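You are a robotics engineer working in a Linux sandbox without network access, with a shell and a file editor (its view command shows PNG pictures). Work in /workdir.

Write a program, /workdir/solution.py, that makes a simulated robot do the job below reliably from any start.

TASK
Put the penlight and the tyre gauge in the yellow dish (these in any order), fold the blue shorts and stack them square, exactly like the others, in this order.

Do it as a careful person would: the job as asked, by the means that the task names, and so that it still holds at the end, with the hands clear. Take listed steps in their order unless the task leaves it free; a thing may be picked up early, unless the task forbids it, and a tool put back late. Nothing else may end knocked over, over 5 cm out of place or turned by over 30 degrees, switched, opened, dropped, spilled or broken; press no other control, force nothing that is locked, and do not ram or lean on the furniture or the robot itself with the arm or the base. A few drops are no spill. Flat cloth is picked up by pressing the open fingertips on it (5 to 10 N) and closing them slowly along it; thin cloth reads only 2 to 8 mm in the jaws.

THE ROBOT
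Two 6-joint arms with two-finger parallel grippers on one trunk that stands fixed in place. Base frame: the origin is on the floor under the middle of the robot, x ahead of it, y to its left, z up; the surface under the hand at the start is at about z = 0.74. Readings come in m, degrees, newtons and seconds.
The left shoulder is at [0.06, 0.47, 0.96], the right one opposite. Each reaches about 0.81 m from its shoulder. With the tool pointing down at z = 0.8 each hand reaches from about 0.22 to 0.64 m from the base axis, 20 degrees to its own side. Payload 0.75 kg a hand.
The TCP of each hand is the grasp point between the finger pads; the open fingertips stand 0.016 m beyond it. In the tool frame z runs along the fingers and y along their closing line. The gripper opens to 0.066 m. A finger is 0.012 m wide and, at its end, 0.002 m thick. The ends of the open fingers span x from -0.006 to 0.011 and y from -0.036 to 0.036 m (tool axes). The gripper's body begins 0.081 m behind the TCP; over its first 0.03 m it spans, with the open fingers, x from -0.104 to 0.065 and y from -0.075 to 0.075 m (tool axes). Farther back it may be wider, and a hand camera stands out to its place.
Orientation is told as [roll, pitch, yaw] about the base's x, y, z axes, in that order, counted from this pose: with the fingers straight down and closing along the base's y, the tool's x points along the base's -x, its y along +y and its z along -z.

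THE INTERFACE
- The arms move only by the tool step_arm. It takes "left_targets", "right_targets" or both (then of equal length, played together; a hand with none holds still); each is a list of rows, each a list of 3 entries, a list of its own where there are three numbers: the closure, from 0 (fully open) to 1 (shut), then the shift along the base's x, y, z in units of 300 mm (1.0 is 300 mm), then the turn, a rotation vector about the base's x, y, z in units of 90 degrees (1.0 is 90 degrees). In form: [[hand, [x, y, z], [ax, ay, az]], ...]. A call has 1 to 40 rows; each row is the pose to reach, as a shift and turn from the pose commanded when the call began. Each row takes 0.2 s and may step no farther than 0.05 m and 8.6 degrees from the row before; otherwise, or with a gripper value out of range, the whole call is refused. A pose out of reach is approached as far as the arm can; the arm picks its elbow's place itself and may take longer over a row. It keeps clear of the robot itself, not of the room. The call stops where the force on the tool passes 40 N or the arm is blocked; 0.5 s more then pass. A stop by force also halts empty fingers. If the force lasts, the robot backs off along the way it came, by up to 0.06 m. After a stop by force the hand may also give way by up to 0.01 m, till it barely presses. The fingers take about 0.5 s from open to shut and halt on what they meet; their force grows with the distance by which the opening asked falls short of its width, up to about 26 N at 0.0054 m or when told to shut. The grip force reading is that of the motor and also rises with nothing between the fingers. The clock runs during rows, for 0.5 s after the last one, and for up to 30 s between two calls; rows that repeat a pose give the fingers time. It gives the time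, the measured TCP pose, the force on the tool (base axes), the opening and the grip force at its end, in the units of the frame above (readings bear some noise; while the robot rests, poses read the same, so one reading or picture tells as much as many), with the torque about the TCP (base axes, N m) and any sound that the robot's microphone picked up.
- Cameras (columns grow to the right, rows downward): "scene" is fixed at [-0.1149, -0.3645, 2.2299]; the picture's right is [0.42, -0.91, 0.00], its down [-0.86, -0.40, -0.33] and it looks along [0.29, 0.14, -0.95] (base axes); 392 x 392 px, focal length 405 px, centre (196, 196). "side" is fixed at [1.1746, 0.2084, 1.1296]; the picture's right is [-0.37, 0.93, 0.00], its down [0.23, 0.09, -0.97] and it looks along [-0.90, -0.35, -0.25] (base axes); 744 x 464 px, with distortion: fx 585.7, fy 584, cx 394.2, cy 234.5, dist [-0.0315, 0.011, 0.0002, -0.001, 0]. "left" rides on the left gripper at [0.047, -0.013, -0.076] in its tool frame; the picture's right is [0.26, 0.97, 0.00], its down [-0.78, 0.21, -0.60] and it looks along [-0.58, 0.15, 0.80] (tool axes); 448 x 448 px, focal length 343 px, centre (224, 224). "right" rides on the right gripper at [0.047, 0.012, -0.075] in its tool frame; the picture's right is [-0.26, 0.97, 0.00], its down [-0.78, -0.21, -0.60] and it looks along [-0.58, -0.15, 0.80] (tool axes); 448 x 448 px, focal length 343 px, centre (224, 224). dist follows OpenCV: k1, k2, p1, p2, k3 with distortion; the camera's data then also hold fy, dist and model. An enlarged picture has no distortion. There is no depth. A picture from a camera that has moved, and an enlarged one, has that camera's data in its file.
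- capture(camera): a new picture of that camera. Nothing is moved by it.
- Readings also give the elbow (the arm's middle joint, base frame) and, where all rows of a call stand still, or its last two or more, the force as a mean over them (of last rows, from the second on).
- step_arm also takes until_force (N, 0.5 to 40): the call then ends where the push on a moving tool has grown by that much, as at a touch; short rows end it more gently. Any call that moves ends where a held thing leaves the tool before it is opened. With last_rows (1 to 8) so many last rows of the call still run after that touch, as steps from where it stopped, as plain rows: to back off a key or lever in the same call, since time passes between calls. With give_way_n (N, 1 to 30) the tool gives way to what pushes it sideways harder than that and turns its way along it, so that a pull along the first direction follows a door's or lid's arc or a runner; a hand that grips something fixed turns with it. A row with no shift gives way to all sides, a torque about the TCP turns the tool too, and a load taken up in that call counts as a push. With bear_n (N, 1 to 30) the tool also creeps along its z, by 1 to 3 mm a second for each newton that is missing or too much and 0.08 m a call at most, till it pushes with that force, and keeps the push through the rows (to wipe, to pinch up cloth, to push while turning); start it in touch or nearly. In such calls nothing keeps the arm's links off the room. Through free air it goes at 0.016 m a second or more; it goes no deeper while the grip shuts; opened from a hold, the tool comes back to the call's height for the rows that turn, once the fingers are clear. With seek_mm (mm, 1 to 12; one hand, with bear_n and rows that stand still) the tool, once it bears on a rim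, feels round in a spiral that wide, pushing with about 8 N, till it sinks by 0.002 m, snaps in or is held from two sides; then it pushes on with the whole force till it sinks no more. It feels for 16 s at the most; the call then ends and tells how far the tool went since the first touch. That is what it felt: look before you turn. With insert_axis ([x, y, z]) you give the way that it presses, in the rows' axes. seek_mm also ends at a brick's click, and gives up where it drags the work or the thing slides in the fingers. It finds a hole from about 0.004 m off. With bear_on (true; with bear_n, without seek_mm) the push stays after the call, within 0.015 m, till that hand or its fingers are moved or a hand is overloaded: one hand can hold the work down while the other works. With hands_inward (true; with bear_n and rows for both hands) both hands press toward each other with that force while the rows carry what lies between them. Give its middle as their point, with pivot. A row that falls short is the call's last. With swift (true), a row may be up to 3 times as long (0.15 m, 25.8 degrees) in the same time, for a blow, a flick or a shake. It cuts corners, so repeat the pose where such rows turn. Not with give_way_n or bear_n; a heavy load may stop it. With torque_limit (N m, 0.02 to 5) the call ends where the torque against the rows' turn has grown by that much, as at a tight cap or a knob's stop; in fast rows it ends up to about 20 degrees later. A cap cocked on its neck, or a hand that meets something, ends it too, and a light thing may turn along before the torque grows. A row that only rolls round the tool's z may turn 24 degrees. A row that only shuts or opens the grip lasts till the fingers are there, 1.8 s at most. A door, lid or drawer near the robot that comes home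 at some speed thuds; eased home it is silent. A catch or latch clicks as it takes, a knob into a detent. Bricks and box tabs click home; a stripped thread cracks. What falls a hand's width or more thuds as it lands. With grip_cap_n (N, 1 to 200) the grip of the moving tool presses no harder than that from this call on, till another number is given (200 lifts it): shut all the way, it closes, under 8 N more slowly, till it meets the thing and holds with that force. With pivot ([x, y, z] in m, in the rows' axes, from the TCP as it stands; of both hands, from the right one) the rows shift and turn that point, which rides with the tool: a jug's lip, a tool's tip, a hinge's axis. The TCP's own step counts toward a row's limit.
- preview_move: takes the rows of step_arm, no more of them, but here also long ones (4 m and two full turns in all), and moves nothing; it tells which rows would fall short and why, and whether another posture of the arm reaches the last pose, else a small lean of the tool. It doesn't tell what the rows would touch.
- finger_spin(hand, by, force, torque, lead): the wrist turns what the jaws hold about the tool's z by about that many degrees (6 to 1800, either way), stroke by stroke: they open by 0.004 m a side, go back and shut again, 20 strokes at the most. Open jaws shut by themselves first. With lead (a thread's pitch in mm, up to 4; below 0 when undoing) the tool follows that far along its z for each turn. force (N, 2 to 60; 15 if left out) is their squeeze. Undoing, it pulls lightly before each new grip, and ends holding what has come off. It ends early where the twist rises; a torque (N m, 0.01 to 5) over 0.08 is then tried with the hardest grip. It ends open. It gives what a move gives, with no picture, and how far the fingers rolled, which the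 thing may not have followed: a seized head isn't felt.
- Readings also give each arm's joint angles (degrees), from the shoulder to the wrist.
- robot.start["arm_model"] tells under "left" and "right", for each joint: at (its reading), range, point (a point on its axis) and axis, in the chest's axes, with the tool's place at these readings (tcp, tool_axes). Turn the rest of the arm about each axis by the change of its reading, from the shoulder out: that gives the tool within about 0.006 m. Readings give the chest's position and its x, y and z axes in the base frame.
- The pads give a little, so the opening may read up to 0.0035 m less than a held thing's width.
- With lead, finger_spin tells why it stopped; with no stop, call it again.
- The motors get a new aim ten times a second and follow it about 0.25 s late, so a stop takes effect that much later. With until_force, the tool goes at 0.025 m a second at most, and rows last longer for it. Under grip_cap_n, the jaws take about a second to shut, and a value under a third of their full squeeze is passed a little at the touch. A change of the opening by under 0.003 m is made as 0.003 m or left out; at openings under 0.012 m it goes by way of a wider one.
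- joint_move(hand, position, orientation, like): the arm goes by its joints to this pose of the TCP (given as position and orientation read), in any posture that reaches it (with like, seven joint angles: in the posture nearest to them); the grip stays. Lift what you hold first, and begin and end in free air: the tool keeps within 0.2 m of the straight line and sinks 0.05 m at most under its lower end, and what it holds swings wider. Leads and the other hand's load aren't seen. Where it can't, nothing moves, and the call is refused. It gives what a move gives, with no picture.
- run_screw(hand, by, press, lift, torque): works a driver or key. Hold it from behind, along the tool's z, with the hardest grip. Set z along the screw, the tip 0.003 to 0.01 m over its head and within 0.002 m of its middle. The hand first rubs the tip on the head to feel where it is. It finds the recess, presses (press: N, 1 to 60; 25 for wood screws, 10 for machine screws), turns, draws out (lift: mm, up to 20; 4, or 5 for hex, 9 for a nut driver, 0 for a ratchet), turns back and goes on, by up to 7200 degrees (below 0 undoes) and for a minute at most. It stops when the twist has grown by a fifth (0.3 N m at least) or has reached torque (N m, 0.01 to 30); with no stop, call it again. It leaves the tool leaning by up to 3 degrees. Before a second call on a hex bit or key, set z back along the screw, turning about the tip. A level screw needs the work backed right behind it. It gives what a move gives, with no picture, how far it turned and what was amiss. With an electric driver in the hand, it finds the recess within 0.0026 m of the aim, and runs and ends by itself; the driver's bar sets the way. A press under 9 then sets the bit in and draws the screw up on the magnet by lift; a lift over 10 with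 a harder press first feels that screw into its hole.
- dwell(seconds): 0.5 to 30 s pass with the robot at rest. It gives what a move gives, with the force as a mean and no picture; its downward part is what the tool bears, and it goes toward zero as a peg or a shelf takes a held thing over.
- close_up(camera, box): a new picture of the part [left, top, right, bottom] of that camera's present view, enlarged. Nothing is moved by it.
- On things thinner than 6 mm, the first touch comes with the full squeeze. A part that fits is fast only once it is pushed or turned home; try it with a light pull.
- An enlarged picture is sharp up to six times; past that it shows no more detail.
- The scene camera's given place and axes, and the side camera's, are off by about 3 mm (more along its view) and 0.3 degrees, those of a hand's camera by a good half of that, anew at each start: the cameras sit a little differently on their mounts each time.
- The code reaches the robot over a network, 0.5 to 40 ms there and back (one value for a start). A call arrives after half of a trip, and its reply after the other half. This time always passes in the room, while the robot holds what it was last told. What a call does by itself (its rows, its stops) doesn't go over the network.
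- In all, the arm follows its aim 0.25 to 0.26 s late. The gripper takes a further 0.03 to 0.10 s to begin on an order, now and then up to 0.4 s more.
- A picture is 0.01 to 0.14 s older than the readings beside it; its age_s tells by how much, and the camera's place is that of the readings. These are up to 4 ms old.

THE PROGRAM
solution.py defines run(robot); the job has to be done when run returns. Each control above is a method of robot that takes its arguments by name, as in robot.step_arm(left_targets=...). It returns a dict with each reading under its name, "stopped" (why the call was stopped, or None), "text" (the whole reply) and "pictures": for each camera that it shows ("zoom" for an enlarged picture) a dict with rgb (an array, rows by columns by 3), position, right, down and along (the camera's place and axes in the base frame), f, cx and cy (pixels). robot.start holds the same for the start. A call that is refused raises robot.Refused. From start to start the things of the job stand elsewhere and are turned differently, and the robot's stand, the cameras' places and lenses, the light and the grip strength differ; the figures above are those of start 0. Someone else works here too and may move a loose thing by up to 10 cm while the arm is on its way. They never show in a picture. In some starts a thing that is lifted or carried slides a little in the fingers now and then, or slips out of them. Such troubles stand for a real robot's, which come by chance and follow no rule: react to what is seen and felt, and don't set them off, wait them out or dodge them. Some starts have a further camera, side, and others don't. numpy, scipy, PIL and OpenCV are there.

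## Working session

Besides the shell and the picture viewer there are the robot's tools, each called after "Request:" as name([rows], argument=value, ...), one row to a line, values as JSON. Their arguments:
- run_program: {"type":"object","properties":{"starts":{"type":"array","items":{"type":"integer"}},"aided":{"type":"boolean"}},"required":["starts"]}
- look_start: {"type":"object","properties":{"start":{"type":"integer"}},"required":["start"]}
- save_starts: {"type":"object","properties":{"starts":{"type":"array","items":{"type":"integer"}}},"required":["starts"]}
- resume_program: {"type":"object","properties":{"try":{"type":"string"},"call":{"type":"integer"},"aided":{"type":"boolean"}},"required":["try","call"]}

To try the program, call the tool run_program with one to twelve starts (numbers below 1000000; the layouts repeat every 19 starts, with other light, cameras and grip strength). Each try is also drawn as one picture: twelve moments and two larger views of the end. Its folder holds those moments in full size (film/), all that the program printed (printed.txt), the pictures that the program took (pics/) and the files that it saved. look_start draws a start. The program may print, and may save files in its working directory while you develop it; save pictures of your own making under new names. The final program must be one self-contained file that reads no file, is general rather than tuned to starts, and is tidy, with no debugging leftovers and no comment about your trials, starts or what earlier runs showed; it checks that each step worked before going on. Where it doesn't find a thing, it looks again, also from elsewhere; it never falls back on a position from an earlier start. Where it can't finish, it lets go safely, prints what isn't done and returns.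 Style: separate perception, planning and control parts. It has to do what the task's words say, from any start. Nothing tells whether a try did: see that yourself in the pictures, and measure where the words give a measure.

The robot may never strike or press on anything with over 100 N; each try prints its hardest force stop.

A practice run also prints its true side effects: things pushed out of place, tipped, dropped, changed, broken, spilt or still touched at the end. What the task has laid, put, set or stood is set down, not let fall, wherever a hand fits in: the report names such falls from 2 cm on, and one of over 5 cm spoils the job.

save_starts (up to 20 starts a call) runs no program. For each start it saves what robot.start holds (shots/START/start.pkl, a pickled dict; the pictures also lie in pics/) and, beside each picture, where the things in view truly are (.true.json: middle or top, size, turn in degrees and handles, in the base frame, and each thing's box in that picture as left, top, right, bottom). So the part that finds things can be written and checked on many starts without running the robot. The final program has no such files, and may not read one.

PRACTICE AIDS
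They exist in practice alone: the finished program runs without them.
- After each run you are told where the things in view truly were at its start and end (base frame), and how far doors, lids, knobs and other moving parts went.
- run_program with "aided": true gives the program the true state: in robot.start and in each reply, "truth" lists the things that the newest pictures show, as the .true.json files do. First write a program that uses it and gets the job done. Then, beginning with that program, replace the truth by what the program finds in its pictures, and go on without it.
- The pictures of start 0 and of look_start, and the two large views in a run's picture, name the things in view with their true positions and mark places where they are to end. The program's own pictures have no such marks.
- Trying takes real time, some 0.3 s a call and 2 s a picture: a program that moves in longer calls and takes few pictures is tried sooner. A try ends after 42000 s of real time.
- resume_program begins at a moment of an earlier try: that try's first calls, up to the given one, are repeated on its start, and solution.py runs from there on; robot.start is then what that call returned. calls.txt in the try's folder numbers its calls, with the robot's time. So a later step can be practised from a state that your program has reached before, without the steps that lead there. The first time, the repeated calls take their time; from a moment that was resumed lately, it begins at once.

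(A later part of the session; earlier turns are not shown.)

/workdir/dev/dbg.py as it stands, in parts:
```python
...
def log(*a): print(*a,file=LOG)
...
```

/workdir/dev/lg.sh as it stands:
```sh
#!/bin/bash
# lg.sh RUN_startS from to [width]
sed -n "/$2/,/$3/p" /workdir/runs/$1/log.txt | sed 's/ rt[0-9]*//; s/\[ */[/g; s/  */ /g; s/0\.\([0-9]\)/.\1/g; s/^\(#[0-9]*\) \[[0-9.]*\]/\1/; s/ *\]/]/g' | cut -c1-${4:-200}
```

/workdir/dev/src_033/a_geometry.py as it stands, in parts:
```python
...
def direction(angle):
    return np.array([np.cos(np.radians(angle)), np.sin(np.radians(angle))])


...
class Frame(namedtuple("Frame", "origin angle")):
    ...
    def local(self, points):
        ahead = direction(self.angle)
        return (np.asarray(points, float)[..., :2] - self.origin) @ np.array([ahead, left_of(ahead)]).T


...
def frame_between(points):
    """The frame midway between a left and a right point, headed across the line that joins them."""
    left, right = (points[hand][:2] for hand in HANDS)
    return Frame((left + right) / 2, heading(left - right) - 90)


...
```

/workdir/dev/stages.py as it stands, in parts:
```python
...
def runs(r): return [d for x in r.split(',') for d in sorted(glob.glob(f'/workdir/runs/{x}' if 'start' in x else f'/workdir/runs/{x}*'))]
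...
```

View /workdir/view/b.png

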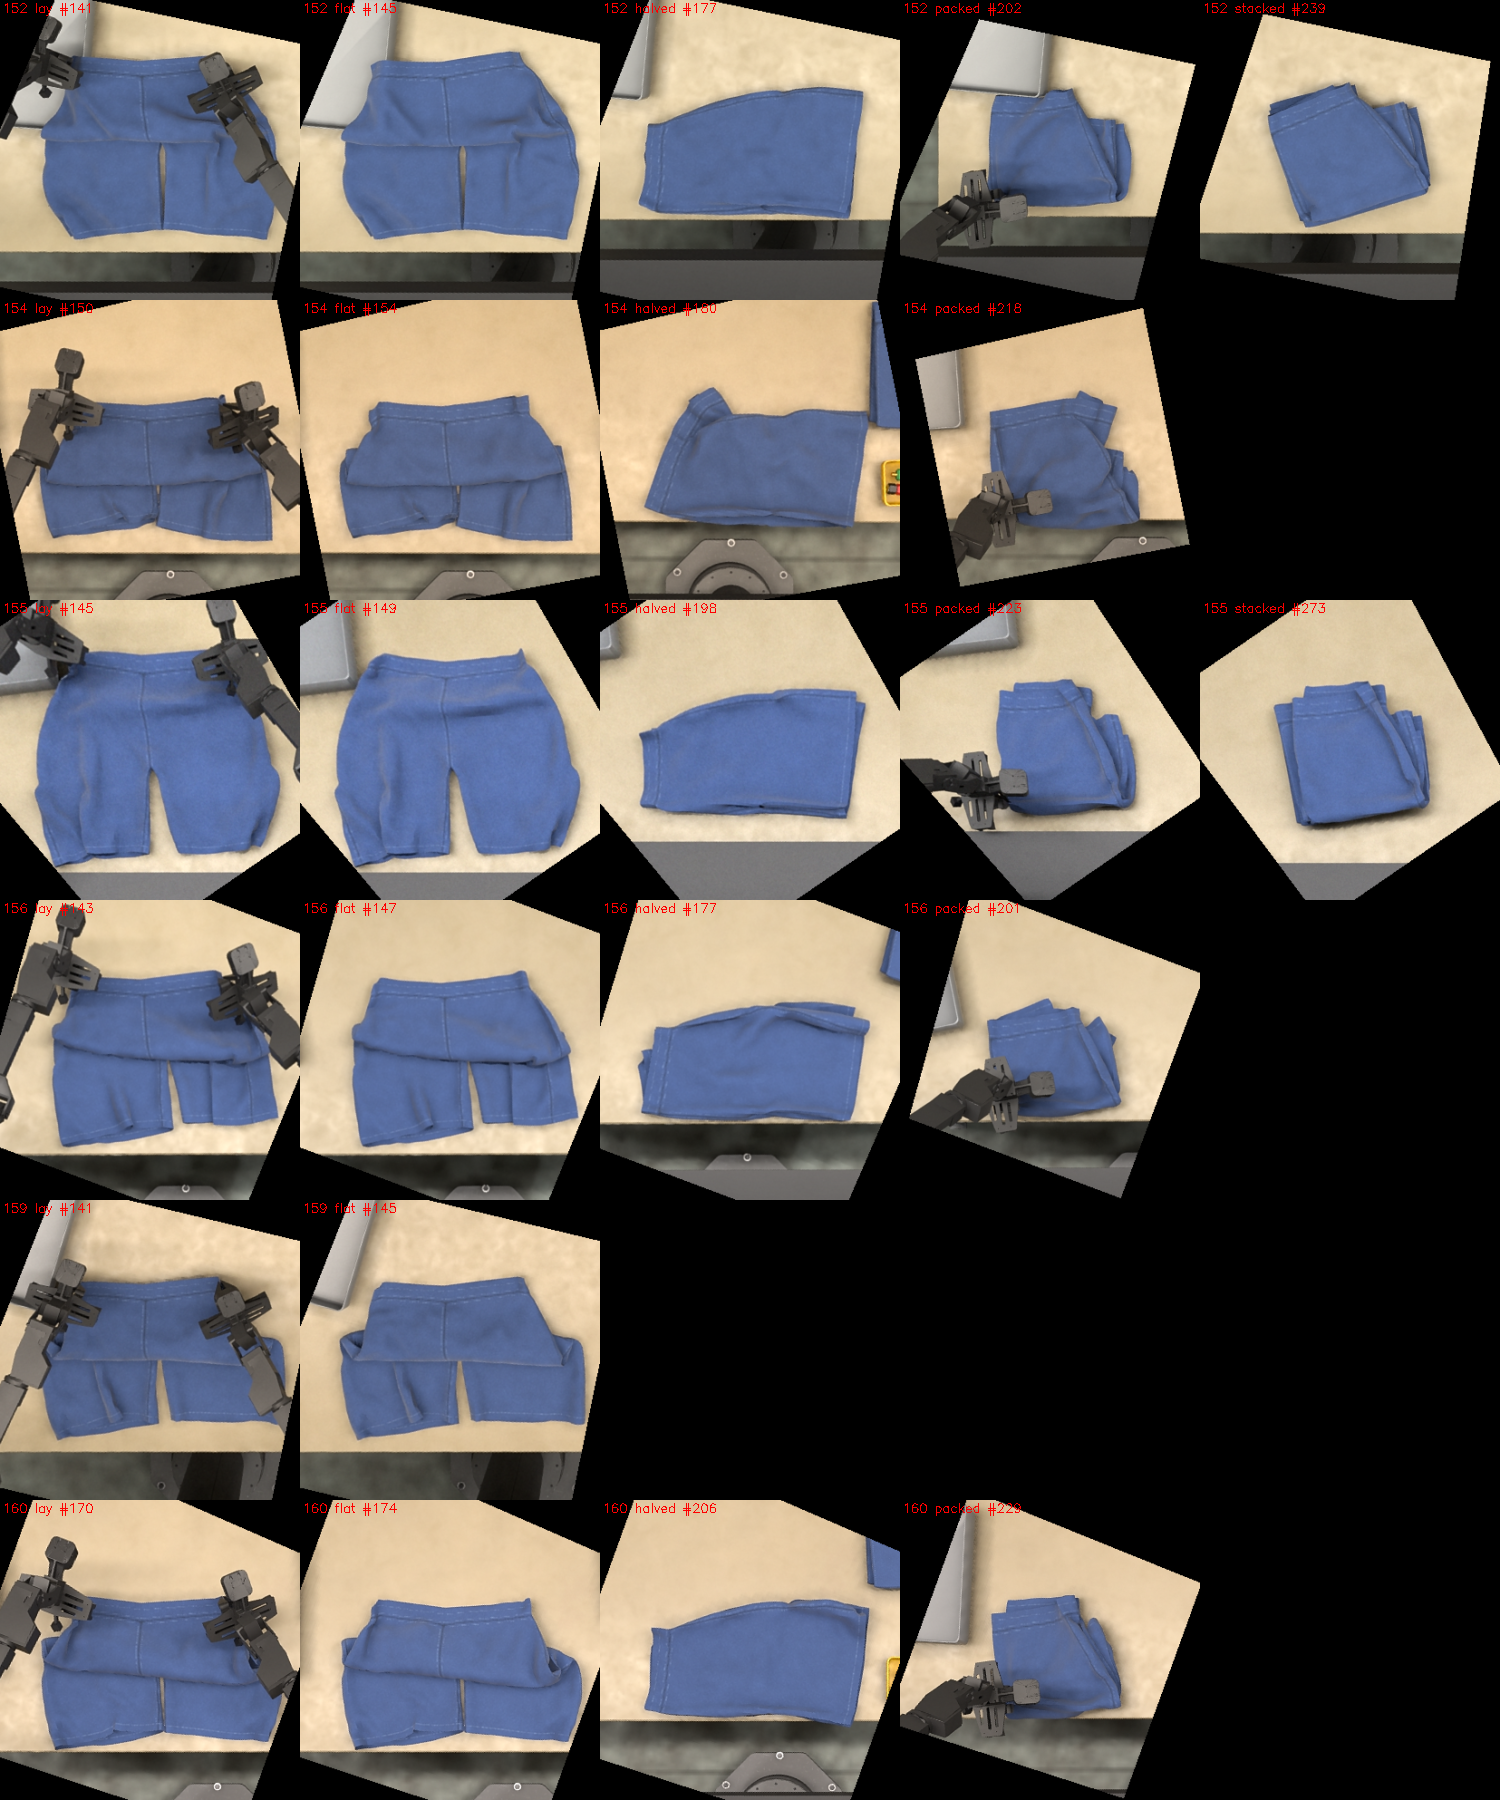

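View /workdir/view/a.png

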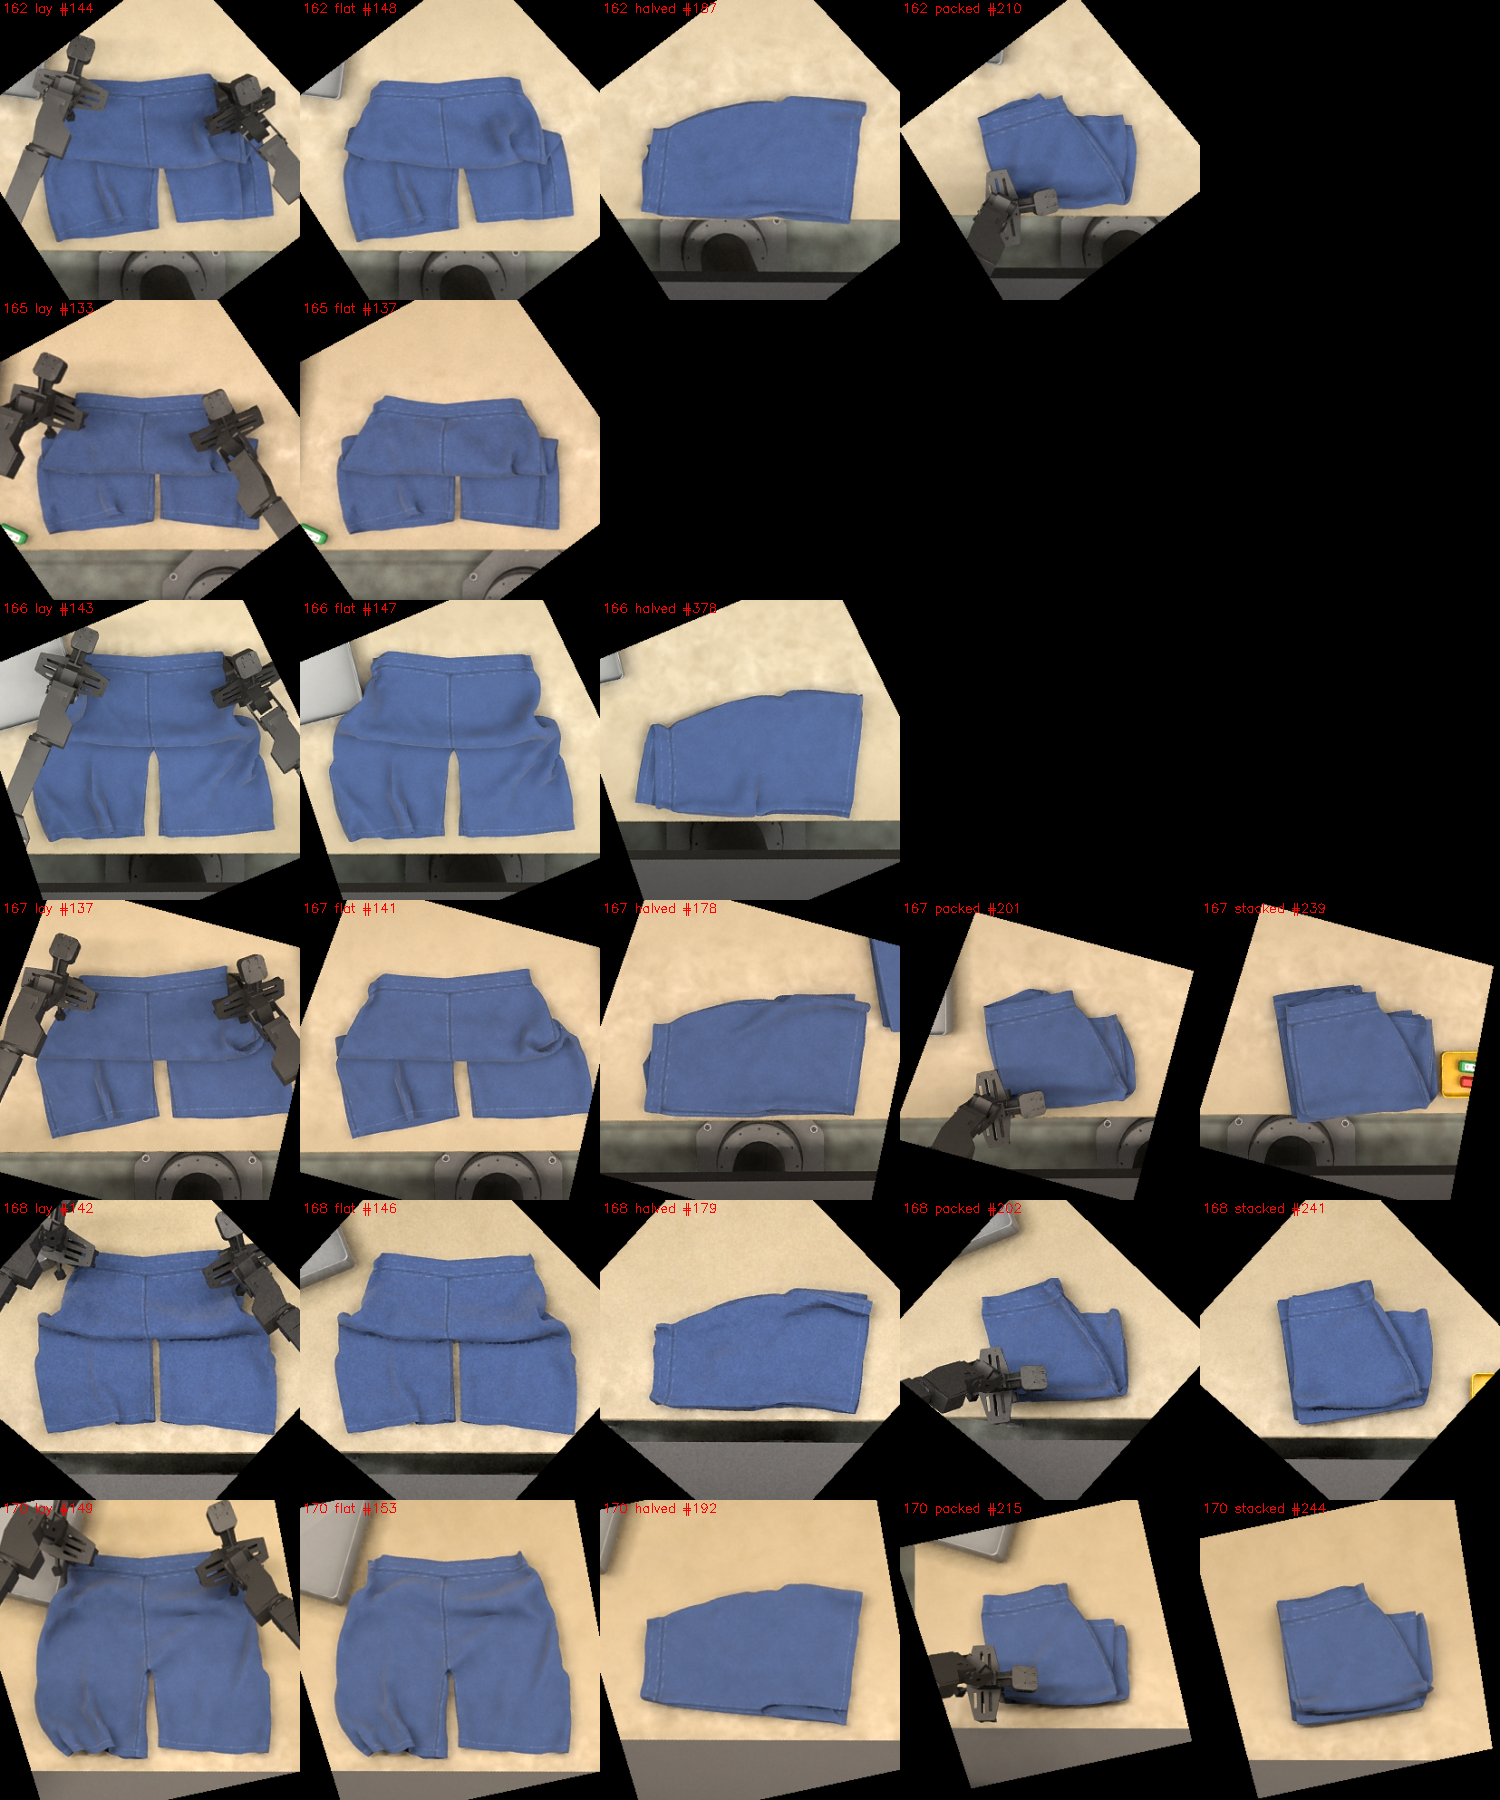

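```bash
cd /workdir && for s in 159 165 166; do echo "=== $s"; dev/lg.sh 033_start$s 'STAGE flat' 'SETBACK' 170 | awk '/SETBACK/{print; exit} {print}' | head -50; done
```

```text
=== 159
STAGE flat
#144 park<look_at_shorts | l [.112 .735 .999] e[2 5 -1] F[1 4 1] o.045 g0 y45 t1 | r [.112 -.73 1.004] e[2 0 4] F[1 -4 0] o.0452 g0 y-45 t2
#145 close_up scene cloth [[.313, .285, .754], [.35, -.211, .755], [.666, -.077, .748], [.636, .219, .742]] neck [.598, .075, .754] open .61 top .786
 = inner_hem_corners [[.358, .039], [.352, .067]]
#146 hover<take_centre_line | l [.613 .09 .808] e[-3 4 -7] F[-1 0 1] o.045 g0 y-3 t44
#147 press<pinch | l [.62 .085 .757] e[1 1 14] F[-5 4 13] o.0448 g0 y-3 t45
#148 _roll_level<press | l [.616 .086 .757] e[0 0 15] F[-4 4 12] o.0452 g0 y-3 t45
#149 _roll_level<press | l [.616 .088 .757] e[-1 2 14] F[-5 3 12] o.045 g0 y-3 t45
#150 _roll_level<press | l [.617 .086 .757] e[1 0 14] F[-5 4 11] o.0448 g0 y-3 t45
#151 shut<pinch | l [.618 .084 .756] e[1 -2 14] F[-1 1 10] o.0029 g32 y-3 t46
#152 pinch<take_centre_line | l [.612 .087 .757] e[-6 4 -24] F[4 -4 0] o.0027 g32 y-4 t43
#153 press<put_back | l [.618 .084 .757] e[-3 0 8] F[-4 4 9] o.0027 g33 y-3 t45
#154 put_back<pinch | l [.62 .085 .757] e[-1 1 8] F[-2 2 8] o.0452 g0 y-3 t45
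#155 put_back<pinch | l [.609 .093 .773] e[-7 6 -32] F[4 -4 -4] o.0454 g0 y-4 t42
#156 press<pinch | l [.613 .082 .757] e[2 0 15] F[-5 4 11] o.0452 g0 y-3 t45
#157 shut<pinch | l [.613 .078 .757] e[1 -4 15] F[-3 1 9] o.0027 g22 y-3 t46
#158 pinch<take_centre_line | l [.607 .083 .758] e[-6 5 -24] F[4 -4 0] o.0025 g32 y-4 t43
#159 press<put_back | l [.609 .082 .757] e[-2 -1 8] F[-5 4 9] o.0025 g32 y-3 t45
#160 put_back<pinch | l [.611 .084 .757] e[1 1 8] F[-2 3 10] o.0448 g0 y-2 t45
#161 put_back<pinch | l [.597 .094 .774] e[-9 8 -32] F[4 -4 -2] o.0452 g0 y-4 t42
#162 press<pinch | l [.608 .08 .758] e[0 -1 16] F[-4 4 12] o.045 g0 y-3 t45
#163 shut<pinch | l [.608 .076 .757] e[0 -5 16] F[-4 2 11] o.0023 g32 y-3 t45
#164 pinch<take_centre_line | l [.603 .08 .758] e[-5 5 -24] F[5 -4 -2] o.0023 g32 y-4 t43
#165 press<put_back | l [.604 .082 .757] e[-2 -1 8] F[-4 4 9] o.0023 g32 y-3 t45
#166 put_back<pinch | l [.607 .084 .758] e[1 1 8] F[0 2 6] o.0448 g0 y-3 t45
#167 put_back<pinch | l [.595 .091 .775] e[-6 5 -30] F[4 -4 -2] o.0452 g0 y-4 t43
#168 press<pinch | l [.605 .081 .757] e[3 -2 17] F[-5 4 14] o.0448 g0 y-3 t46
#169 shut<pinch | l [.605 .078 .757] e[3 -5 16] F[-2 0 10] o.0023 g32 y-3 t46
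#170 pinch<take_centre_line | l [.6 .082 .758] e[-5 4 -24] F[-1 0 0] o.0023 g32 y-4 t43
SETBACK the waistband's middle is not caught
=== 165
STAGE flat
#136 park<look_at_shorts | l [.114 .731 1.005] e[4 1 5] F[0 4 1] o.0445 g0 y45 t3 | r [.112 -.73 1.006] e[2 0 6] F[1 -4 1] o.0447 g0 y-45 t1
#137 close_up scene cloth [[.369, .301, .757], [.378, -.12, .747], [.66, -.073, .741], [.649, .229, .741]] neck [.592, .074, .771] open .51 top .788
 = inner_hem_corners [[.394, .061], [.39, .075]]
#138 hover<take_centre_line | l [.609 .088 .82] e[0 1 3] F[-2 2 1] o.0445 g0 y-6 t42
#139 press<pinch | l [.614 .085 .761] e[5 -1 17] F[-6 5 11] o.0447 g1 y-6 t43
#140 _roll_level<press | l [.612 .084 .762] e[6 -3 19] F[-5 5 12] o.0443 g0 y-7 t43
#141 _roll_level<press | l [.609 .084 .761] e[5 -4 18] F[-5 4 11] o.0445 g0 y-6 t43
#142 _roll_level<press | l [.607 .088 .761] e[3 -2 17] F[-5 3 10] o.0445 g0 y-6 t43
#143 shut<pinch | l [.609 .087 .761] e[5 -4 17] F[-4 4 9] o.0024 g32 y-6 t43
#144 pinch<take_centre_line | l [.603 .091 .762] e[-5 5 -24] F[-1 0 -2] o.0024 g32 y-7 t40
#145 press<put_back | l [.615 .083 .761] e[2 0 11] F[-6 4 9] o.0024 g32 y-6 t43
#146 put_back<pinch | l [.615 .083 .762] e[2 0 12] F[0 0 0] o.0452 g0 y-6 t43
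#147 put_back<pinch | l [.608 .089 .783] e[-1 3 -23] F[5 -5 -2] o.0452 g0 y-7 t41
#148 press<pinch | l [.605 .083 .761] e[4 -1 18] F[-5 4 12] o.0451 g0 y-6 t43
#149 shut<pinch | l [.605 .081 .761] e[5 -4 18] F[-4 5 10] o.0024 g32 y-6 t43
#150 pinch<take_centre_line | l [.6 .085 .761] e[-5 4 -24] F[0 1 -1] o.0024 g32 y-7 t40
#151 press<put_back | l [.605 .082 .761] e[2 -2 11] F[-4 3 5] o.0024 g32 y-6 t42
#152 put_back<pinch | l [.605 .082 .761] e[2 -2 12] F[-4 3 1] o.0449 g0 y-6 t42
#153 put_back<pinch | l [.597 .088 .784] e[-2 1 -21] F[5 -3 -3] o.045 g0 y-7 t41
#154 press<pinch | l [.601 .084 .761] e[5 -1 19] F[-5 4 12] o.0449 g0 y-6 t43
#155 shut<pinch | l [.601 .081 .761] e[5 -4 18] F[-3 3 12] o.0025 g32 y-6 t44
#156 pinch<take_centre_line | l [.596 .086 .762] e[-5 5 -24] F[-1 0 -1] o.0024 g32 y-7 t40
#157 press<put_back | l [.6 .082 .761] e[2 -1 11] F[-6 3 8] o.0024 g32 y-6 t42
#158 put_back<pinch | l [.601 .082 .762] e[3 -1 12] F[0 0 1] o.0445 g0 y-6 t43
#159 put_back<pinch | l [.593 .088 .782] e[-1 2 -24] F[4 -5 -2] o.0445 g0 y-7 t41
#160 press<pinch | l [.597 .082 .762] e[5 -3 21] F[-4 5 13] o.0442 g0 y-6 t43
#161 shut<pinch | l [.598 .08 .761] e[6 -5 19] F[-3 3 11] o.0027 g32 y-6 t44
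#162 pinch<take_centre_line | l [.593 .083 .762] e[-5 4 -24] F[-1 0 -1] o.0027 g32 y-7 t40
SETBACK the waistband's middle is not caught
=== 166
STAGE flat
#146 park<look_at_shorts | l [.111 .733 .999] e[1 3 -1] F[1 4 0] o.0446 g0 y45 t1 | r [.112 -.732 1.006] e[2 -2 6] F[1 -4 0] o.0453 g0 y-45 t2
#147 close_up scene cloth [[.262, .304, .756], [.294, -.163, .741], [.668, -.087, .755], [.661, .244, .747]] neck [.653, .073, .742] open .75 top .801
 = inner_hem_corners [[.27, .063], [.27, .095]]
#148 hover<take_centre_line | l [.614 .091 .81] e[-6 5 -5] F[-5 4 1] o.0446 g0 y-9 t43
#149 press<pinch | l [.625 .081 .758] e[1 -1 15] F[-4 4 13] o.0443 g0 y-9 t46
#150 _roll_level<press | l [.621 .085 .759] e[0 -1 16] F[-6 4 13] o.0446 g0 y-8 t46
#151 _roll_level<press | l [.621 .088 .758] e[1 2 16] F[-5 5 13] o.0446 g0 y-8 t46
#152 _roll_level<press | l [.621 .087 .758] e[2 2 16] F[-4 5 13] o.0446 g0 y-8 t46
#153 shut<pinch | l [.621 .085 .758] e[2 0 16] F[0 2 10] o.005 g19 y-8 t46
#154 pinch<take_centre_line | l [.615 .089 .759] e[-7 5 -24] F[5 -4 0] o.0047 g18 y-9 t43
#155 take_centre_line<halve | l [.625 .087 .814] e[-6 3 -10] F[-7 4 0] o.0047 g18 y-8 t30
#156 hover<take_hems | r [.282 .076 .825] e[0 -3 6] F[0 -2 2] o.066 g0 y0 t20
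#157 capture right
 = inner_hem_corners [[.272, .079], [.284, .114]]
#158 press<close_gap | r [.29 .099 .764] e[-1 0 14] F[-1 -2 6] o.0657 g0 y0 t21
#159 _bear<press | r [.291 .102 .763] e[1 3 21] F[-1 -2 10] o.0657 g0 y0 t21
#160 _roll_level<press | r [.29 .096 .764] e[0 2 22] F[-3 -4 14] o.066 g0 y0 t22
#161 _roll_level<press | r [.292 .095 .763] e[2 1 20] F[-3 -7 12] o.066 g0 y0 t21
#162 _roll_level<press | r [.291 .095 .763] e[2 0 20] F[-2 -7 13] o.066 g0 y-0 t21
#163 close_gap<take_hems | r [.291 .097 .763] e[2 2 21] F[-1 -7 12] o.0384 g0 y0 t22
#164 close_gap<take_hems | r [.288 .087 .764] e[0 -7 -14] F[3 9 -1] o.0387 g0 y0 t20
#165 close_gap<take_hems | r [.29 .095 .8] e[0 -8 -13] F[-2 -5 0] o.0387 g0 y0 t20
SETBACK the right hand does not reach [.3 .1 .76]
```

```bash
cd /workdir && for s in 152 154 155 156 160 162 167 168 170; do echo "== $s"; grep -E 'measure_strip|cross_fold |measure_pack|measure_stack' runs/033_start$s/log.txt | cut -c1-130; done
```

```text
== 152
   = measure_strip (F([0.256 0.23 ] -91.2), 0.003)
   = cross_fold (0.258, 0.074)
#178 [249.4 rt1407] hover<take_cross_fold | l [ 0.274 -0.013  0.815] e[-2  7  2] F[-1  3  0] o0.0658 g0 y-5 t16 | r [ 0.476 -0.043
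#187 [263.2 rt1672] pinch<take_cross_fold | l [ 0.274 -0.013  0.798] e[ -5  10 -22] F[ 0  0 -4] o0.007 g14 y-6 t16 | r [ 0.471 -0.
   = measure_pack (Box(F([0.392 0.19 ] 0.0) 0.254x0.314), 0.007)
   = measure_stack Box(F([ 0.432 -0.143] -73.4) 0.314x0.281)
== 154
   = measure_strip (F([0.343 0.214] -97.8), 0.011)
   = cross_fold (0.257, 0.085)
#181 [268.8 rt1433] hover<take_cross_fold | l [ 0.328 -0.033  0.816] e[-2  0  4] F[-1  3  0] o0.0659 g0 y-13 t27 | r [ 0.5   -0.07
#191 [287.9 rt1882] pinch<take_cross_fold | l [ 0.323 -0.026  0.783] e[ -4   6 -21] F[ 2 -4 -2] o0.0021 g17 y-15 t28 | r [ 0.498 -
#202 [300.4 rt2209] pinch<take_cross_fold | l [ 0.342 -0.044  0.799] e[ -4   8 -27] F[ 1  0 -2] o0.0055 g20 y-15 t27
   = measure_pack (Box(F([0.437 0.213] 12.0) 0.302x0.305), 0.013)
== 155
   = measure_strip (F([0.263 0.242] -94.0), 0.004)
   = cross_fold (0.259, 0.050)
#199 [273.0 rt1563] hover<take_cross_fold | l [ 0.273 -0.009  0.814] e[0 4 2] F[-1  4  2] o0.0659 g0 y-7 t12 | r [ 0.465 -0.042  0
#208 [287.3 rt1960] pinch<take_cross_fold | l [ 0.273 -0.01   0.798] e[ -3   9 -25] F[ 0  0 -2] o0.0045 g31 y-8 t14 | r [ 0.46  -0
   = measure_pack (Box(F([0.375 0.182] 6.0) 0.294x0.293), 0.007)
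   = measure_stack Box(F([ 0.43  -0.144] -79.8) 0.307x0.294)
== 156
   = measure_strip (F([0.292 0.248] -92.9), 0.006)
   = cross_fold (0.257, 0.085)
#178 [253.3 rt1408] hover<take_cross_fold | l [0.298 0.007 0.811] e[0 6 1] F[0 3 1] o0.066 g0 y-8 t36 | r [ 0.482 -0.031  0.818] e
#187 [271.6 rt1845] pinch<take_cross_fold | l [0.299 0.005 0.796] e[ -2   9 -22] F[ 0  1 -3] o0.0044 g23 y-9 t36 | r [ 0.477 -0.03
   = measure_pack (Box(F([0.413 0.219] 7.0) 0.257x0.275), 0.016)
== 160
   = measure_strip (F([0.339 0.223] -90.9), 0.004)
   = cross_fold (0.257, 0.085)
#207 [296.9 rt1778] hover<take_cross_fold | l [ 0.354 -0.019  0.806] e[ 1  5 -2] F[-2  3  2] o0.0655 g0 y-6 t47 | r [ 0.532 -0.05 
#215 [310.0 rt2100] pinch<take_cross_fold | l [ 0.351 -0.019  0.797] e[ -4   8 -24] F[ 2 -1 -2] o0.0075 g17 y-7 t46 | r [ 0.527 -0
   = measure_pack (Box(F([0.46  0.237] 11.5) 0.276x0.257), 0.012)
== 162
   = measure_strip (F([0.298 0.24 ] -93.9), 0.003)
   = cross_fold (0.257, 0.085)
#188 [258.3 rt1415] hover<take_cross_fold | l [0.302 0.001 0.811] e[-1  9  1] F[-1  4  1] o0.066 g0 y-9 t36 | r [ 0.492 -0.046  0.
#196 [271.8 rt1689] pinch<take_cross_fold | l [ 0.299 -0.001  0.797] e[ -5  10 -24] F[ 1  2 -4] o0.007 g27 y-10 t36 | r [ 0.486 -0
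   = measure_pack (Box(F([0.427 0.202] 0.0) 0.249x0.342), 0.016)
== 167
   = measure_strip (F([0.295 0.235] -92.0), 0.005)
   = cross_fold (0.257, 0.079)
#179 [250.6 rt1322] hover<take_cross_fold | l [ 0.307 -0.007  0.81 ] e[2 6 0] F[-1  4  1] o0.0659 g0 y-6 t36 | r [ 0.495 -0.039  0
#187 [264.4 rt1513] pinch<take_cross_fold | l [ 0.303 -0.007  0.8  ] e[ -4   9 -25] F[ 0  0 -2] o0.0103 g22 y-9 t36 | r [ 0.49  -0
   = measure_pack (Box(F([0.434 0.195] 7.0) 0.265x0.312), 0.011)
   = measure_stack Box(F([ 0.424 -0.165] -82.9) 0.329x0.282)
   = measure_pack (Box(F([0.392 0.151] -2.0) 0.245x0.312), 0.016)
== 168
   = measure_strip (F([0.273 0.216] -92.7), 0.005)
   = cross_fold (0.257, 0.085)
#180 [252.1 rt1371] hover<take_cross_fold | l [ 0.286 -0.026  0.811] e[-2  7 -1] F[-1  4  2] o0.0659 g0 y-7 t24 | r [ 0.468 -0.06 
#188 [265.5 rt1565] pinch<take_cross_fold | l [ 0.286 -0.026  0.794] e[ -4  10 -26] F[ 0  0 -2] o0.0064 g28 y-9 t24 | r [ 0.467 -0
   = measure_pack (Box(F([0.405 0.214] 11.0) 0.281x0.294), 0.008)
   = measure_stack Box(F([ 0.428 -0.157] -81.6) 0.317x0.285)
== 170
   = measure_strip (F([0.283 0.244] -97.8), 0.005)
   = cross_fold (0.261, 0.015)
#193 [267.9 rt1408] hover<take_cross_fold | l [ 0.269 -0.013  0.817] e[-1  3  4] F[1 0 1] o0.066 g0 y-8 t13 | r [ 0.478 -0.054  0.
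#201 [281.3 rt1627] pinch<take_cross_fold | l [ 0.268 -0.006  0.801] e[ -4  10 -22] F[ 0  0 -3] o0.0066 g27 y-9 t12 | r [ 0.471 -0
   = measure_pack (Box(F([0.375 0.204] 3.0) 0.264x0.313), 0.010)
   = measure_stack Box(F([ 0.426 -0.152] -81.9) 0.313x0.279)
```

```bash
cd /workdir && cat > dev/t_shear.py <<'EOF'
exec(open('/workdir/dev/stages.py').read().split("if __name__")[0])
def hand(l,h):
    m=re.search(r'\| %s \[([^\]]*)\] e\[([^\]]*)\] F\[([^\]]*)\] o([\d.]+) g(\d+) y(-?\d+) t(\d+)'%h,l)
    return m and dict(p=np.array(m[1].split(),float),e=np.array(m[2].split(),float),F=np.array(m[3].split(),float),o=float(m[4]),y=int(m[6]),t=int(m[7]))
def cloth(l):
    m=re.search(r'cloth (\[\[.*\]\]) neck (\[[^\]]*\])',l); return m and np.array(eval(m[1])+[eval(m[2])])
for d in runs(sys.argv[1]):
    L=open(d+'/log.txt').read().split('\n')
    for i0 in [i for i,l in enumerate(L) if l.startswith('STAGE halved')]:
        seg=[]
        for l in L[i0+1:]:
            seg.append(l)
            if 'measure_pack' in l or l.startswith('SETBACK'): break
        if 'measure_pack' not in seg[-1]: continue
        cl=[c for c in map(cloth,seg) if c is not None]; s,p=cl[0],cl[-1]
        sh=[i for i,l in enumerate(seg) if ' shut<' in l]; pre=seg[sh[0]-1]; post=seg[sh[0]]; n=sum('put_back<' in l for l in seg)//2
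        last=[l for l in seg if 'set_aside' in l.split('|')[0] and hand(l,'l') and hand(l,'r')][0]
        o=[l for l in seg if 'fold_across' in l.split('|')[0]][0]
        tip=lambda H,sg=1:H['p'][:2]+0.016*np.sin(np.radians(H['t']))*direction(H['y'])*sg
        l0,r0=hand(post,'l'),hand(post,'r'); l1,r1=hand(last,'l'),hand(last,'r')
        f0=frame_between({'left':l0['p'],'right':r0['p']}); f1=frame_between({'left':l1['p'],'right':r1['p']})
        a=f0.local(s); b=f1.local(p); a[:,0]=np.abs(a[:,0])
        print(d.split('/')[-1][:3],d.split('start')[1],'n',n,'t',l0['t'],r0['t'],'o',hand(o,'l')['o'],hand(o,'r')['o'],'slide',((l0['p']-hand(pre,'l')['p'])[1]*1000).round(),((r0['p']-hand(pre,'r')['p'])[1]*1000).round(),
          'dA,dB,dC,dD,dN',np.rint((b-a)*1000).astype(int).tolist(),seg[-1].split(') ')[-2][-12:],seg[-1][-6:-1])
EOF
python3 dev/t_shear.py 030,031,032,033
```

```text
Traceback (most recent call last):
  File "/workdir/dev/t_shear.py", line 17, in <module>
    last=[l for l in seg if 'set_aside' in l.split('|')[0] and hand(l,'l') and hand(l,'r')][0]
         ~~~~~~~~~~~~~~~~~~~~~~~~~~~~~~~~~~~~~~~~~~~~~~~~~~~~~~~~~~~~~~~~~~~~~~~~~~~~~~~~~~^^^
IndexError: list index out of range
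```

```bash
cd /workdir && sed -i "s/last=\[l for l in seg if 'set_aside' in l.split('|')\[0\] and hand(l,'l') and hand(l,'r')\]\[0\]/last=[l for l in seg if hand(l,'l') and hand(l,'r')][-1]/" dev/t_shear.py && python3 dev/t_shear.py 030,031,032,033; dev/lg.sh 033_start160 'STAGE halved' 'measure_pack' 230
```

```text
STAGE halved 
#205 park<look_at_shorts | l [.109 .729 .995] e[-1 -1 -5] F[0 0 -2] o.0447 g0 y46 t3 | r [.109 -.727 1.008] e[-1 3 8] F[0 2 -2] o.045 g0 y-45 t3
#206 close_up scene cloth [[.576, -.256, .749], [.56, -.245, .778], [.529, .212, .782], [.504, .215, .753]] neck [.358, .204, .753] open .46 top .791
 = measure_strip (F([.339 .223] -9.9), .004)
 = cross_fold (.257, .085)
#207 hover<take_cross_fold | l [.354 -.019 .806] e[1 5 -2] F[-2 3 2] o.0655 g0 y-6 t47 | r [.532 -.05 .82] e[-3 -6 8] F[-3 -4 1] o.0658 g0 y10 t23
#208 press<pinch | l [.357 -.029 .761] e[4 -2 17] F[-4 5 15] o.065 g0 y-5 t48 | r [.536 -.044 .76] e[-1 -4 16] F[-4 -5 6] o.0658 g0 y10 t24
#209 _bear<press | l [.358 -.031 .761] e[5 -4 21] F[-2 7 18] o.065 g0 y-5 t49 | r [.54 -.041 .76] e[3 -1 30] F[-5 -6 16] o.0658 g0 y10 t25
#210 _bear<press | r [.542 -.04 .76] e[5 0 34] F[-5 -6 17] o.0658 g0 y10 t26
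#211 _roll_level<press | l [.352 -.025 .762] e[3 -4 22] F[-3 7 19] o.0658 g1 y-6 t49 | r [.536 -.043 .759] e[3 -1 33] F[-6 -7 18] o.0658 g1 y10 t26
#212 _roll_level<press | l [.354 -.023 .761] e[4 -2 21] F[-4 6 19] o.0658 g1 y-6 t49 | r [.535 -.043 .759] e[2 -1 33] F[-6 -6 17] o.0658 g0 y10 t26
#213 _roll_level<press | l [.353 -.023 .761] e[5 -2 21] F[-2 6 19] o.0655 g0 y-6 t49 | r [.536 -.042 .759] e[3 1 33] F[-5 -6 17] o.0655 g0 y10 t26
#214 shut<pinch | l [.354 -.027 .761] e[6 -6 21] F[1 1 19] o.0086 g20 y-5 t49 | r [.535 -.036 .759] e[3 6 33] F[-2 -1 16] o.0078 g29 y11 t26
#215 pinch<take_cross_fold | l [.351 -.019 .797] e[-4 8 -24] F[2 -1 -2] o.0075 g17 y-7 t46 | r [.527 -.043 .795] e[-8 -7 -24] F[0 0 -2] o.0073 g27 y11 t22
#216 stretch<stretch | l [.347 -.017 .801] e[4 9 -20] F[5 -5 -2] o.0075 g18 y-6 t46 | r [.535 -.037 .814] e[-11 1 -5] F[-8 -5 -1] o.0073 g26 y11 t23
#217 stretch<stretch | l [.345 -.012 .804] e[14 12 -17] F[11 -4 -2] o.0075 g17 y-5 t47 | r [.538 -.029 .818] e[-20 11 -2] F[-14 -6 -1] o.0073 g26 y12 t23
#218 stretch<stretch | l [.345 -.012 .803] e[10 13 -17] F[7 -2 -2] o.0075 g18 y-5 t47 | r [.538 -.033 .81] e[-17 6 -9] F[-2 4 -1] o.007 g26 y12 t22
 = span .2175496268652795 .195
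#219 tug<pinch | l [.352 -.022 .813] e[-3 5 -8] F[-2 3 -1] o.0075 g17 y-6 t47 | r [.53 -.044 .802] e[-5 -8 -17] F[5 7 -1] o.007 g26 y11 t23
#220 fold_across<fold | l [.537 .053 1.074] e[-3 -3 -6] F[-4 3 -2] o.0073 g17 y-89 t35 | r [.539 -.123 1.082] e[-1 0 2] F[-4 -2 -6] o.0065 g24 y-72 t25
#221 stretch<stretch | l [.537 .055 1.053] e[-2 -13 -27] F[6 -7 2] o.0073 g17 y-89 t34 | r [.538 -.127 1.065] e[-2 9 -16] F[8 8 0] o.0065 g24 y-72 t23
#222 stretch<stretch | l [.537 .055 1.059] e[-2 -9 -21] F[-2 0 -2] o.0073 g17 y-89 t34 | r [.539 -.128 1.066] e[0 4 -14] F[-1 0 -5] o.0065 g24 y-72 t23
 = span .26 .183
#223 lay<fold_across | l [.688 .106 1.069] e[-2 -5 -6] F[0 -2 2] o.0073 g17 y-90 t60 | r [.685 -.068 1.073] e[-4 4 -2] F[-5 -3 -3] o.0065 g24 y-73 t69
#224 lay<fold_across | l [.39 .11 .771] e[0 -1 1] F[5 -5 6] o.006 g13 y-88 t13 | r [.388 -.076 .775] e[-2 -5 5] F[5 7 3] o.0068 g26 y-73 t1
#225 set_aside<stack | l [.363 .324 .77] e[-3 -5 0] F[3 -6 2] o.0047 g30 y-82 t4 | r [.377 .14 .775] e[-6 -4 5] F[-4 -2 0] o.0062 g24 y-68 t34
#226 release<set_aside | r [.38 .14 .775] e[-3 -4 5] F[-2 -1 1] o.0452 g0 y-68 t35
#227 withdraw<release | r [.365 .11 .825] e[-1 -4 -14] F[3 5 -2] o.0452 g0 y-67 t33
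STAGE packed
#228 park<look_at_shorts | r [.109 -.731 1.011] e[-1 -1 11] F[1 -3 1] o.0452 g0 y-45 t2
#229 close_up scene cloth [[.546, .147, .751], [.492, .14, .742], [.583, .225, .786], [.592, .19, .749]] neck [.591, .336, .746] open .26 top .797
 = measure_pack (Box(F([.46 .237] 11.5) .276x.257), .012)Traceback (most recent call last):
  File "/workdir/dev/t_shear.py", line 23, in <module>
    print(d.split('/')[-1][:3],d.split('start')[1],'n',n,'t',l0['t'],r0['t'],'o',hand(o,'l')['o'],hand(o,'r')['o'],'slide',((l0['p']-hand(pre,'l')['p'])[1]*1000).round(),((r0['p']-hand(pre,'r')['p'])[1]*1000).round(),
                                                                                                                                     ~~~~~~~~~~~~~^^^^^
TypeError: 'NoneType' object is not subscriptable
```

```bash
cd /workdir && python3 - <<'EOF'
s=open('dev/t_shear.py').read()
s=s.replace("pre=seg[sh[0]-1];","pre=[l for l in seg[:sh[0]] if hand(l,'l') and hand(l,'r')][-1];")
s=s.replace("o=[l for l in seg if 'fold_across' in l.split('|')[0]][0]","o=[l for l in seg if 'fold_across' in l.split('|')[0] and hand(l,'l') and hand(l,'r')][0]")
open('dev/t_shear.py','w').write(s)
EOF
python3 dev/t_shear.py 030,031,032,033
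```

```text
031 114 n 6 t 21 18 o 0.0052 0.0095 slide -4.0 3.0 dA,dB,dC,dD,dN [[209, -14], [-153, -36], [-90, -5], [-57, 4], [-66, -6]]  0.185] -7.9 0.010
031 114 n 0 t 20 10 o 0.0052 0.0095 slide -1.0 2.0 dA,dB,dC,dD,dN [[203, 4], [-117, -1], [-70, -66], [-32, -81], [14, -64]]  0.185] -7.9 0.010
031 119 n 8 t 4 1 o 0.0058 0.004 slide 0.0 1.0 dA,dB,dC,dD,dN [[-44, 46], [-146, -1], [52, 52], [10, 24], [16, 55]]  0.18 ] -3.4 0.013
031 119 n 2 t 15 15 o 0.0058 0.004 slide 0.0 2.0 dA,dB,dC,dD,dN [[-19, 1], [-52, -24], [17, 30], [-27, -22], [-1, 21]]  0.18 ] -3.4 0.013
031 123 n 6 t 14 10 o 0.006 0.0077 slide -2.0 3.0 dA,dB,dC,dD,dN [[-111, 25], [-153, 8], [54, 6], [38, -11], [53, 7]] 7 0.199] 1.4 0.013
031 123 n 0 t 10 1 o 0.006 0.0077 slide -3.0 1.0 dA,dB,dC,dD,dN [[-24, 14], [-55, 5], [12, -19], [-8, -43], [29, -23]] 7 0.199] 1.4 0.013
032 134 n 0 t 13 14 o 0.0061 0.0054 slide -2.0 -1.0 dA,dB,dC,dD,dN [[-33, 2], [-44, 9], [-20, 15], [-22, -4], [-20, 9]]  0.212] 17.9 0.007
032 138 n 0 t 6 6 o 0.0046 0.0046 slide -5.0 0.0 dA,dB,dC,dD,dN [[-33, 22], [-57, 26], [-26, -4], [-17, -13], [6, -14]] 6 0.194] 0.9 0.006
032 140 n 0 t 42 27 o 0.0058 0.0065 slide -3.0 5.0 dA,dB,dC,dD,dN [[-42, 1], [-97, -8], [-25, 31], [-15, 18], [-29, 15]]  0.199] 11.0 0.007
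032 142 n 0 t 10 6 o 0.0045 0.007 slide -1.0 5.0 dA,dB,dC,dD,dN [[-44, 1], [-79, 6], [-29, -15], [-22, -35], [4, -31]] 2 0.182] 1.2 0.008
032 144 n 0 t 14 14 o 0.0043 0.0062 slide -1.0 3.0 dA,dB,dC,dD,dN [[-14, 20], [-40, 26], [-23, -4], [-11, -24], [14, -21]] 4 0.196] 9.7 0.008
032 145 n 0 t 25 14 o 0.0072 0.006 slide -5.0 2.0 dA,dB,dC,dD,dN [[-53, -10], [-88, -14], [-17, -6], [-7, -21], [-1, -12]] 6 0.187] 3.1 0.006
033 152 n 0 t 18 14 o 0.0059 0.0064 slide -3.0 1.0 dA,dB,dC,dD,dN [[-44, -10], [-80, 7], [-33, -7], [-35, -28], [-19, -29]] 2 0.19 ] 0.0 0.007
033 154 n 1 t 28 14 o 0.0053 0.0097 slide 2.0 6.0 dA,dB,dC,dD,dN [[-39, 18], [-122, 26], [0, 17], [-15, 25], [56, 81]]  0.213] 12.0 0.013
033 155 n 0 t 14 14 o 0.0041 0.0059 slide -1.0 2.0 dA,dB,dC,dD,dN [[-34, 1], [-63, 6], [-32, -9], [-18, -34], [40, -47]] 5 0.182] 6.0 0.007
033 156 n 0 t 38 22 o 0.0044 0.007 slide -2.0 2.0 dA,dB,dC,dD,dN [[-29, 44], [-91, -24], [-41, 17], [-32, 12], [-43, 16]] 3 0.219] 7.0 0.016
033 160 n 0 t 49 26 o 0.0073 0.0065 slide -4.0 6.0 dA,dB,dC,dD,dN [[-49, 44], [-93, 25], [-36, 49], [-31, -12], [-3, -11]]  0.237] 11.5 0.012
033 162 n 0 t 38 22 o 0.0036 0.0071 slide -3.0 3.0 dA,dB,dC,dD,dN [[-28, 2], [-77, 6], [-29, 28], [-27, 31], [-47, 23]] 7 0.202] 0.0 0.016
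033 167 n 0 t 38 23 o 0.0069 0.0059 slide -1.0 5.0 dA,dB,dC,dD,dN [[-28, 28], [-75, 20], [-12, 32], [-18, 24], [-31, 23]] 4 0.195] 7.0 0.011
033 168 n 0 t 26 10 o 0.0062 0.007 slide -4.0 2.0 dA,dB,dC,dD,dN [[-21, 6], [-83, -2], [-37, 26], [-21, 5], [-19, 3]]  0.214] 11.0 0.008
033 170 n 0 t 15 14 o 0.0064 0.0066 slide -1.0 3.0 dA,dB,dC,dD,dN [[-43, -7], [-65, 3], [-26, 9], [-20, 0], [-14, 4]] 5 0.204] 3.0 0.010
```

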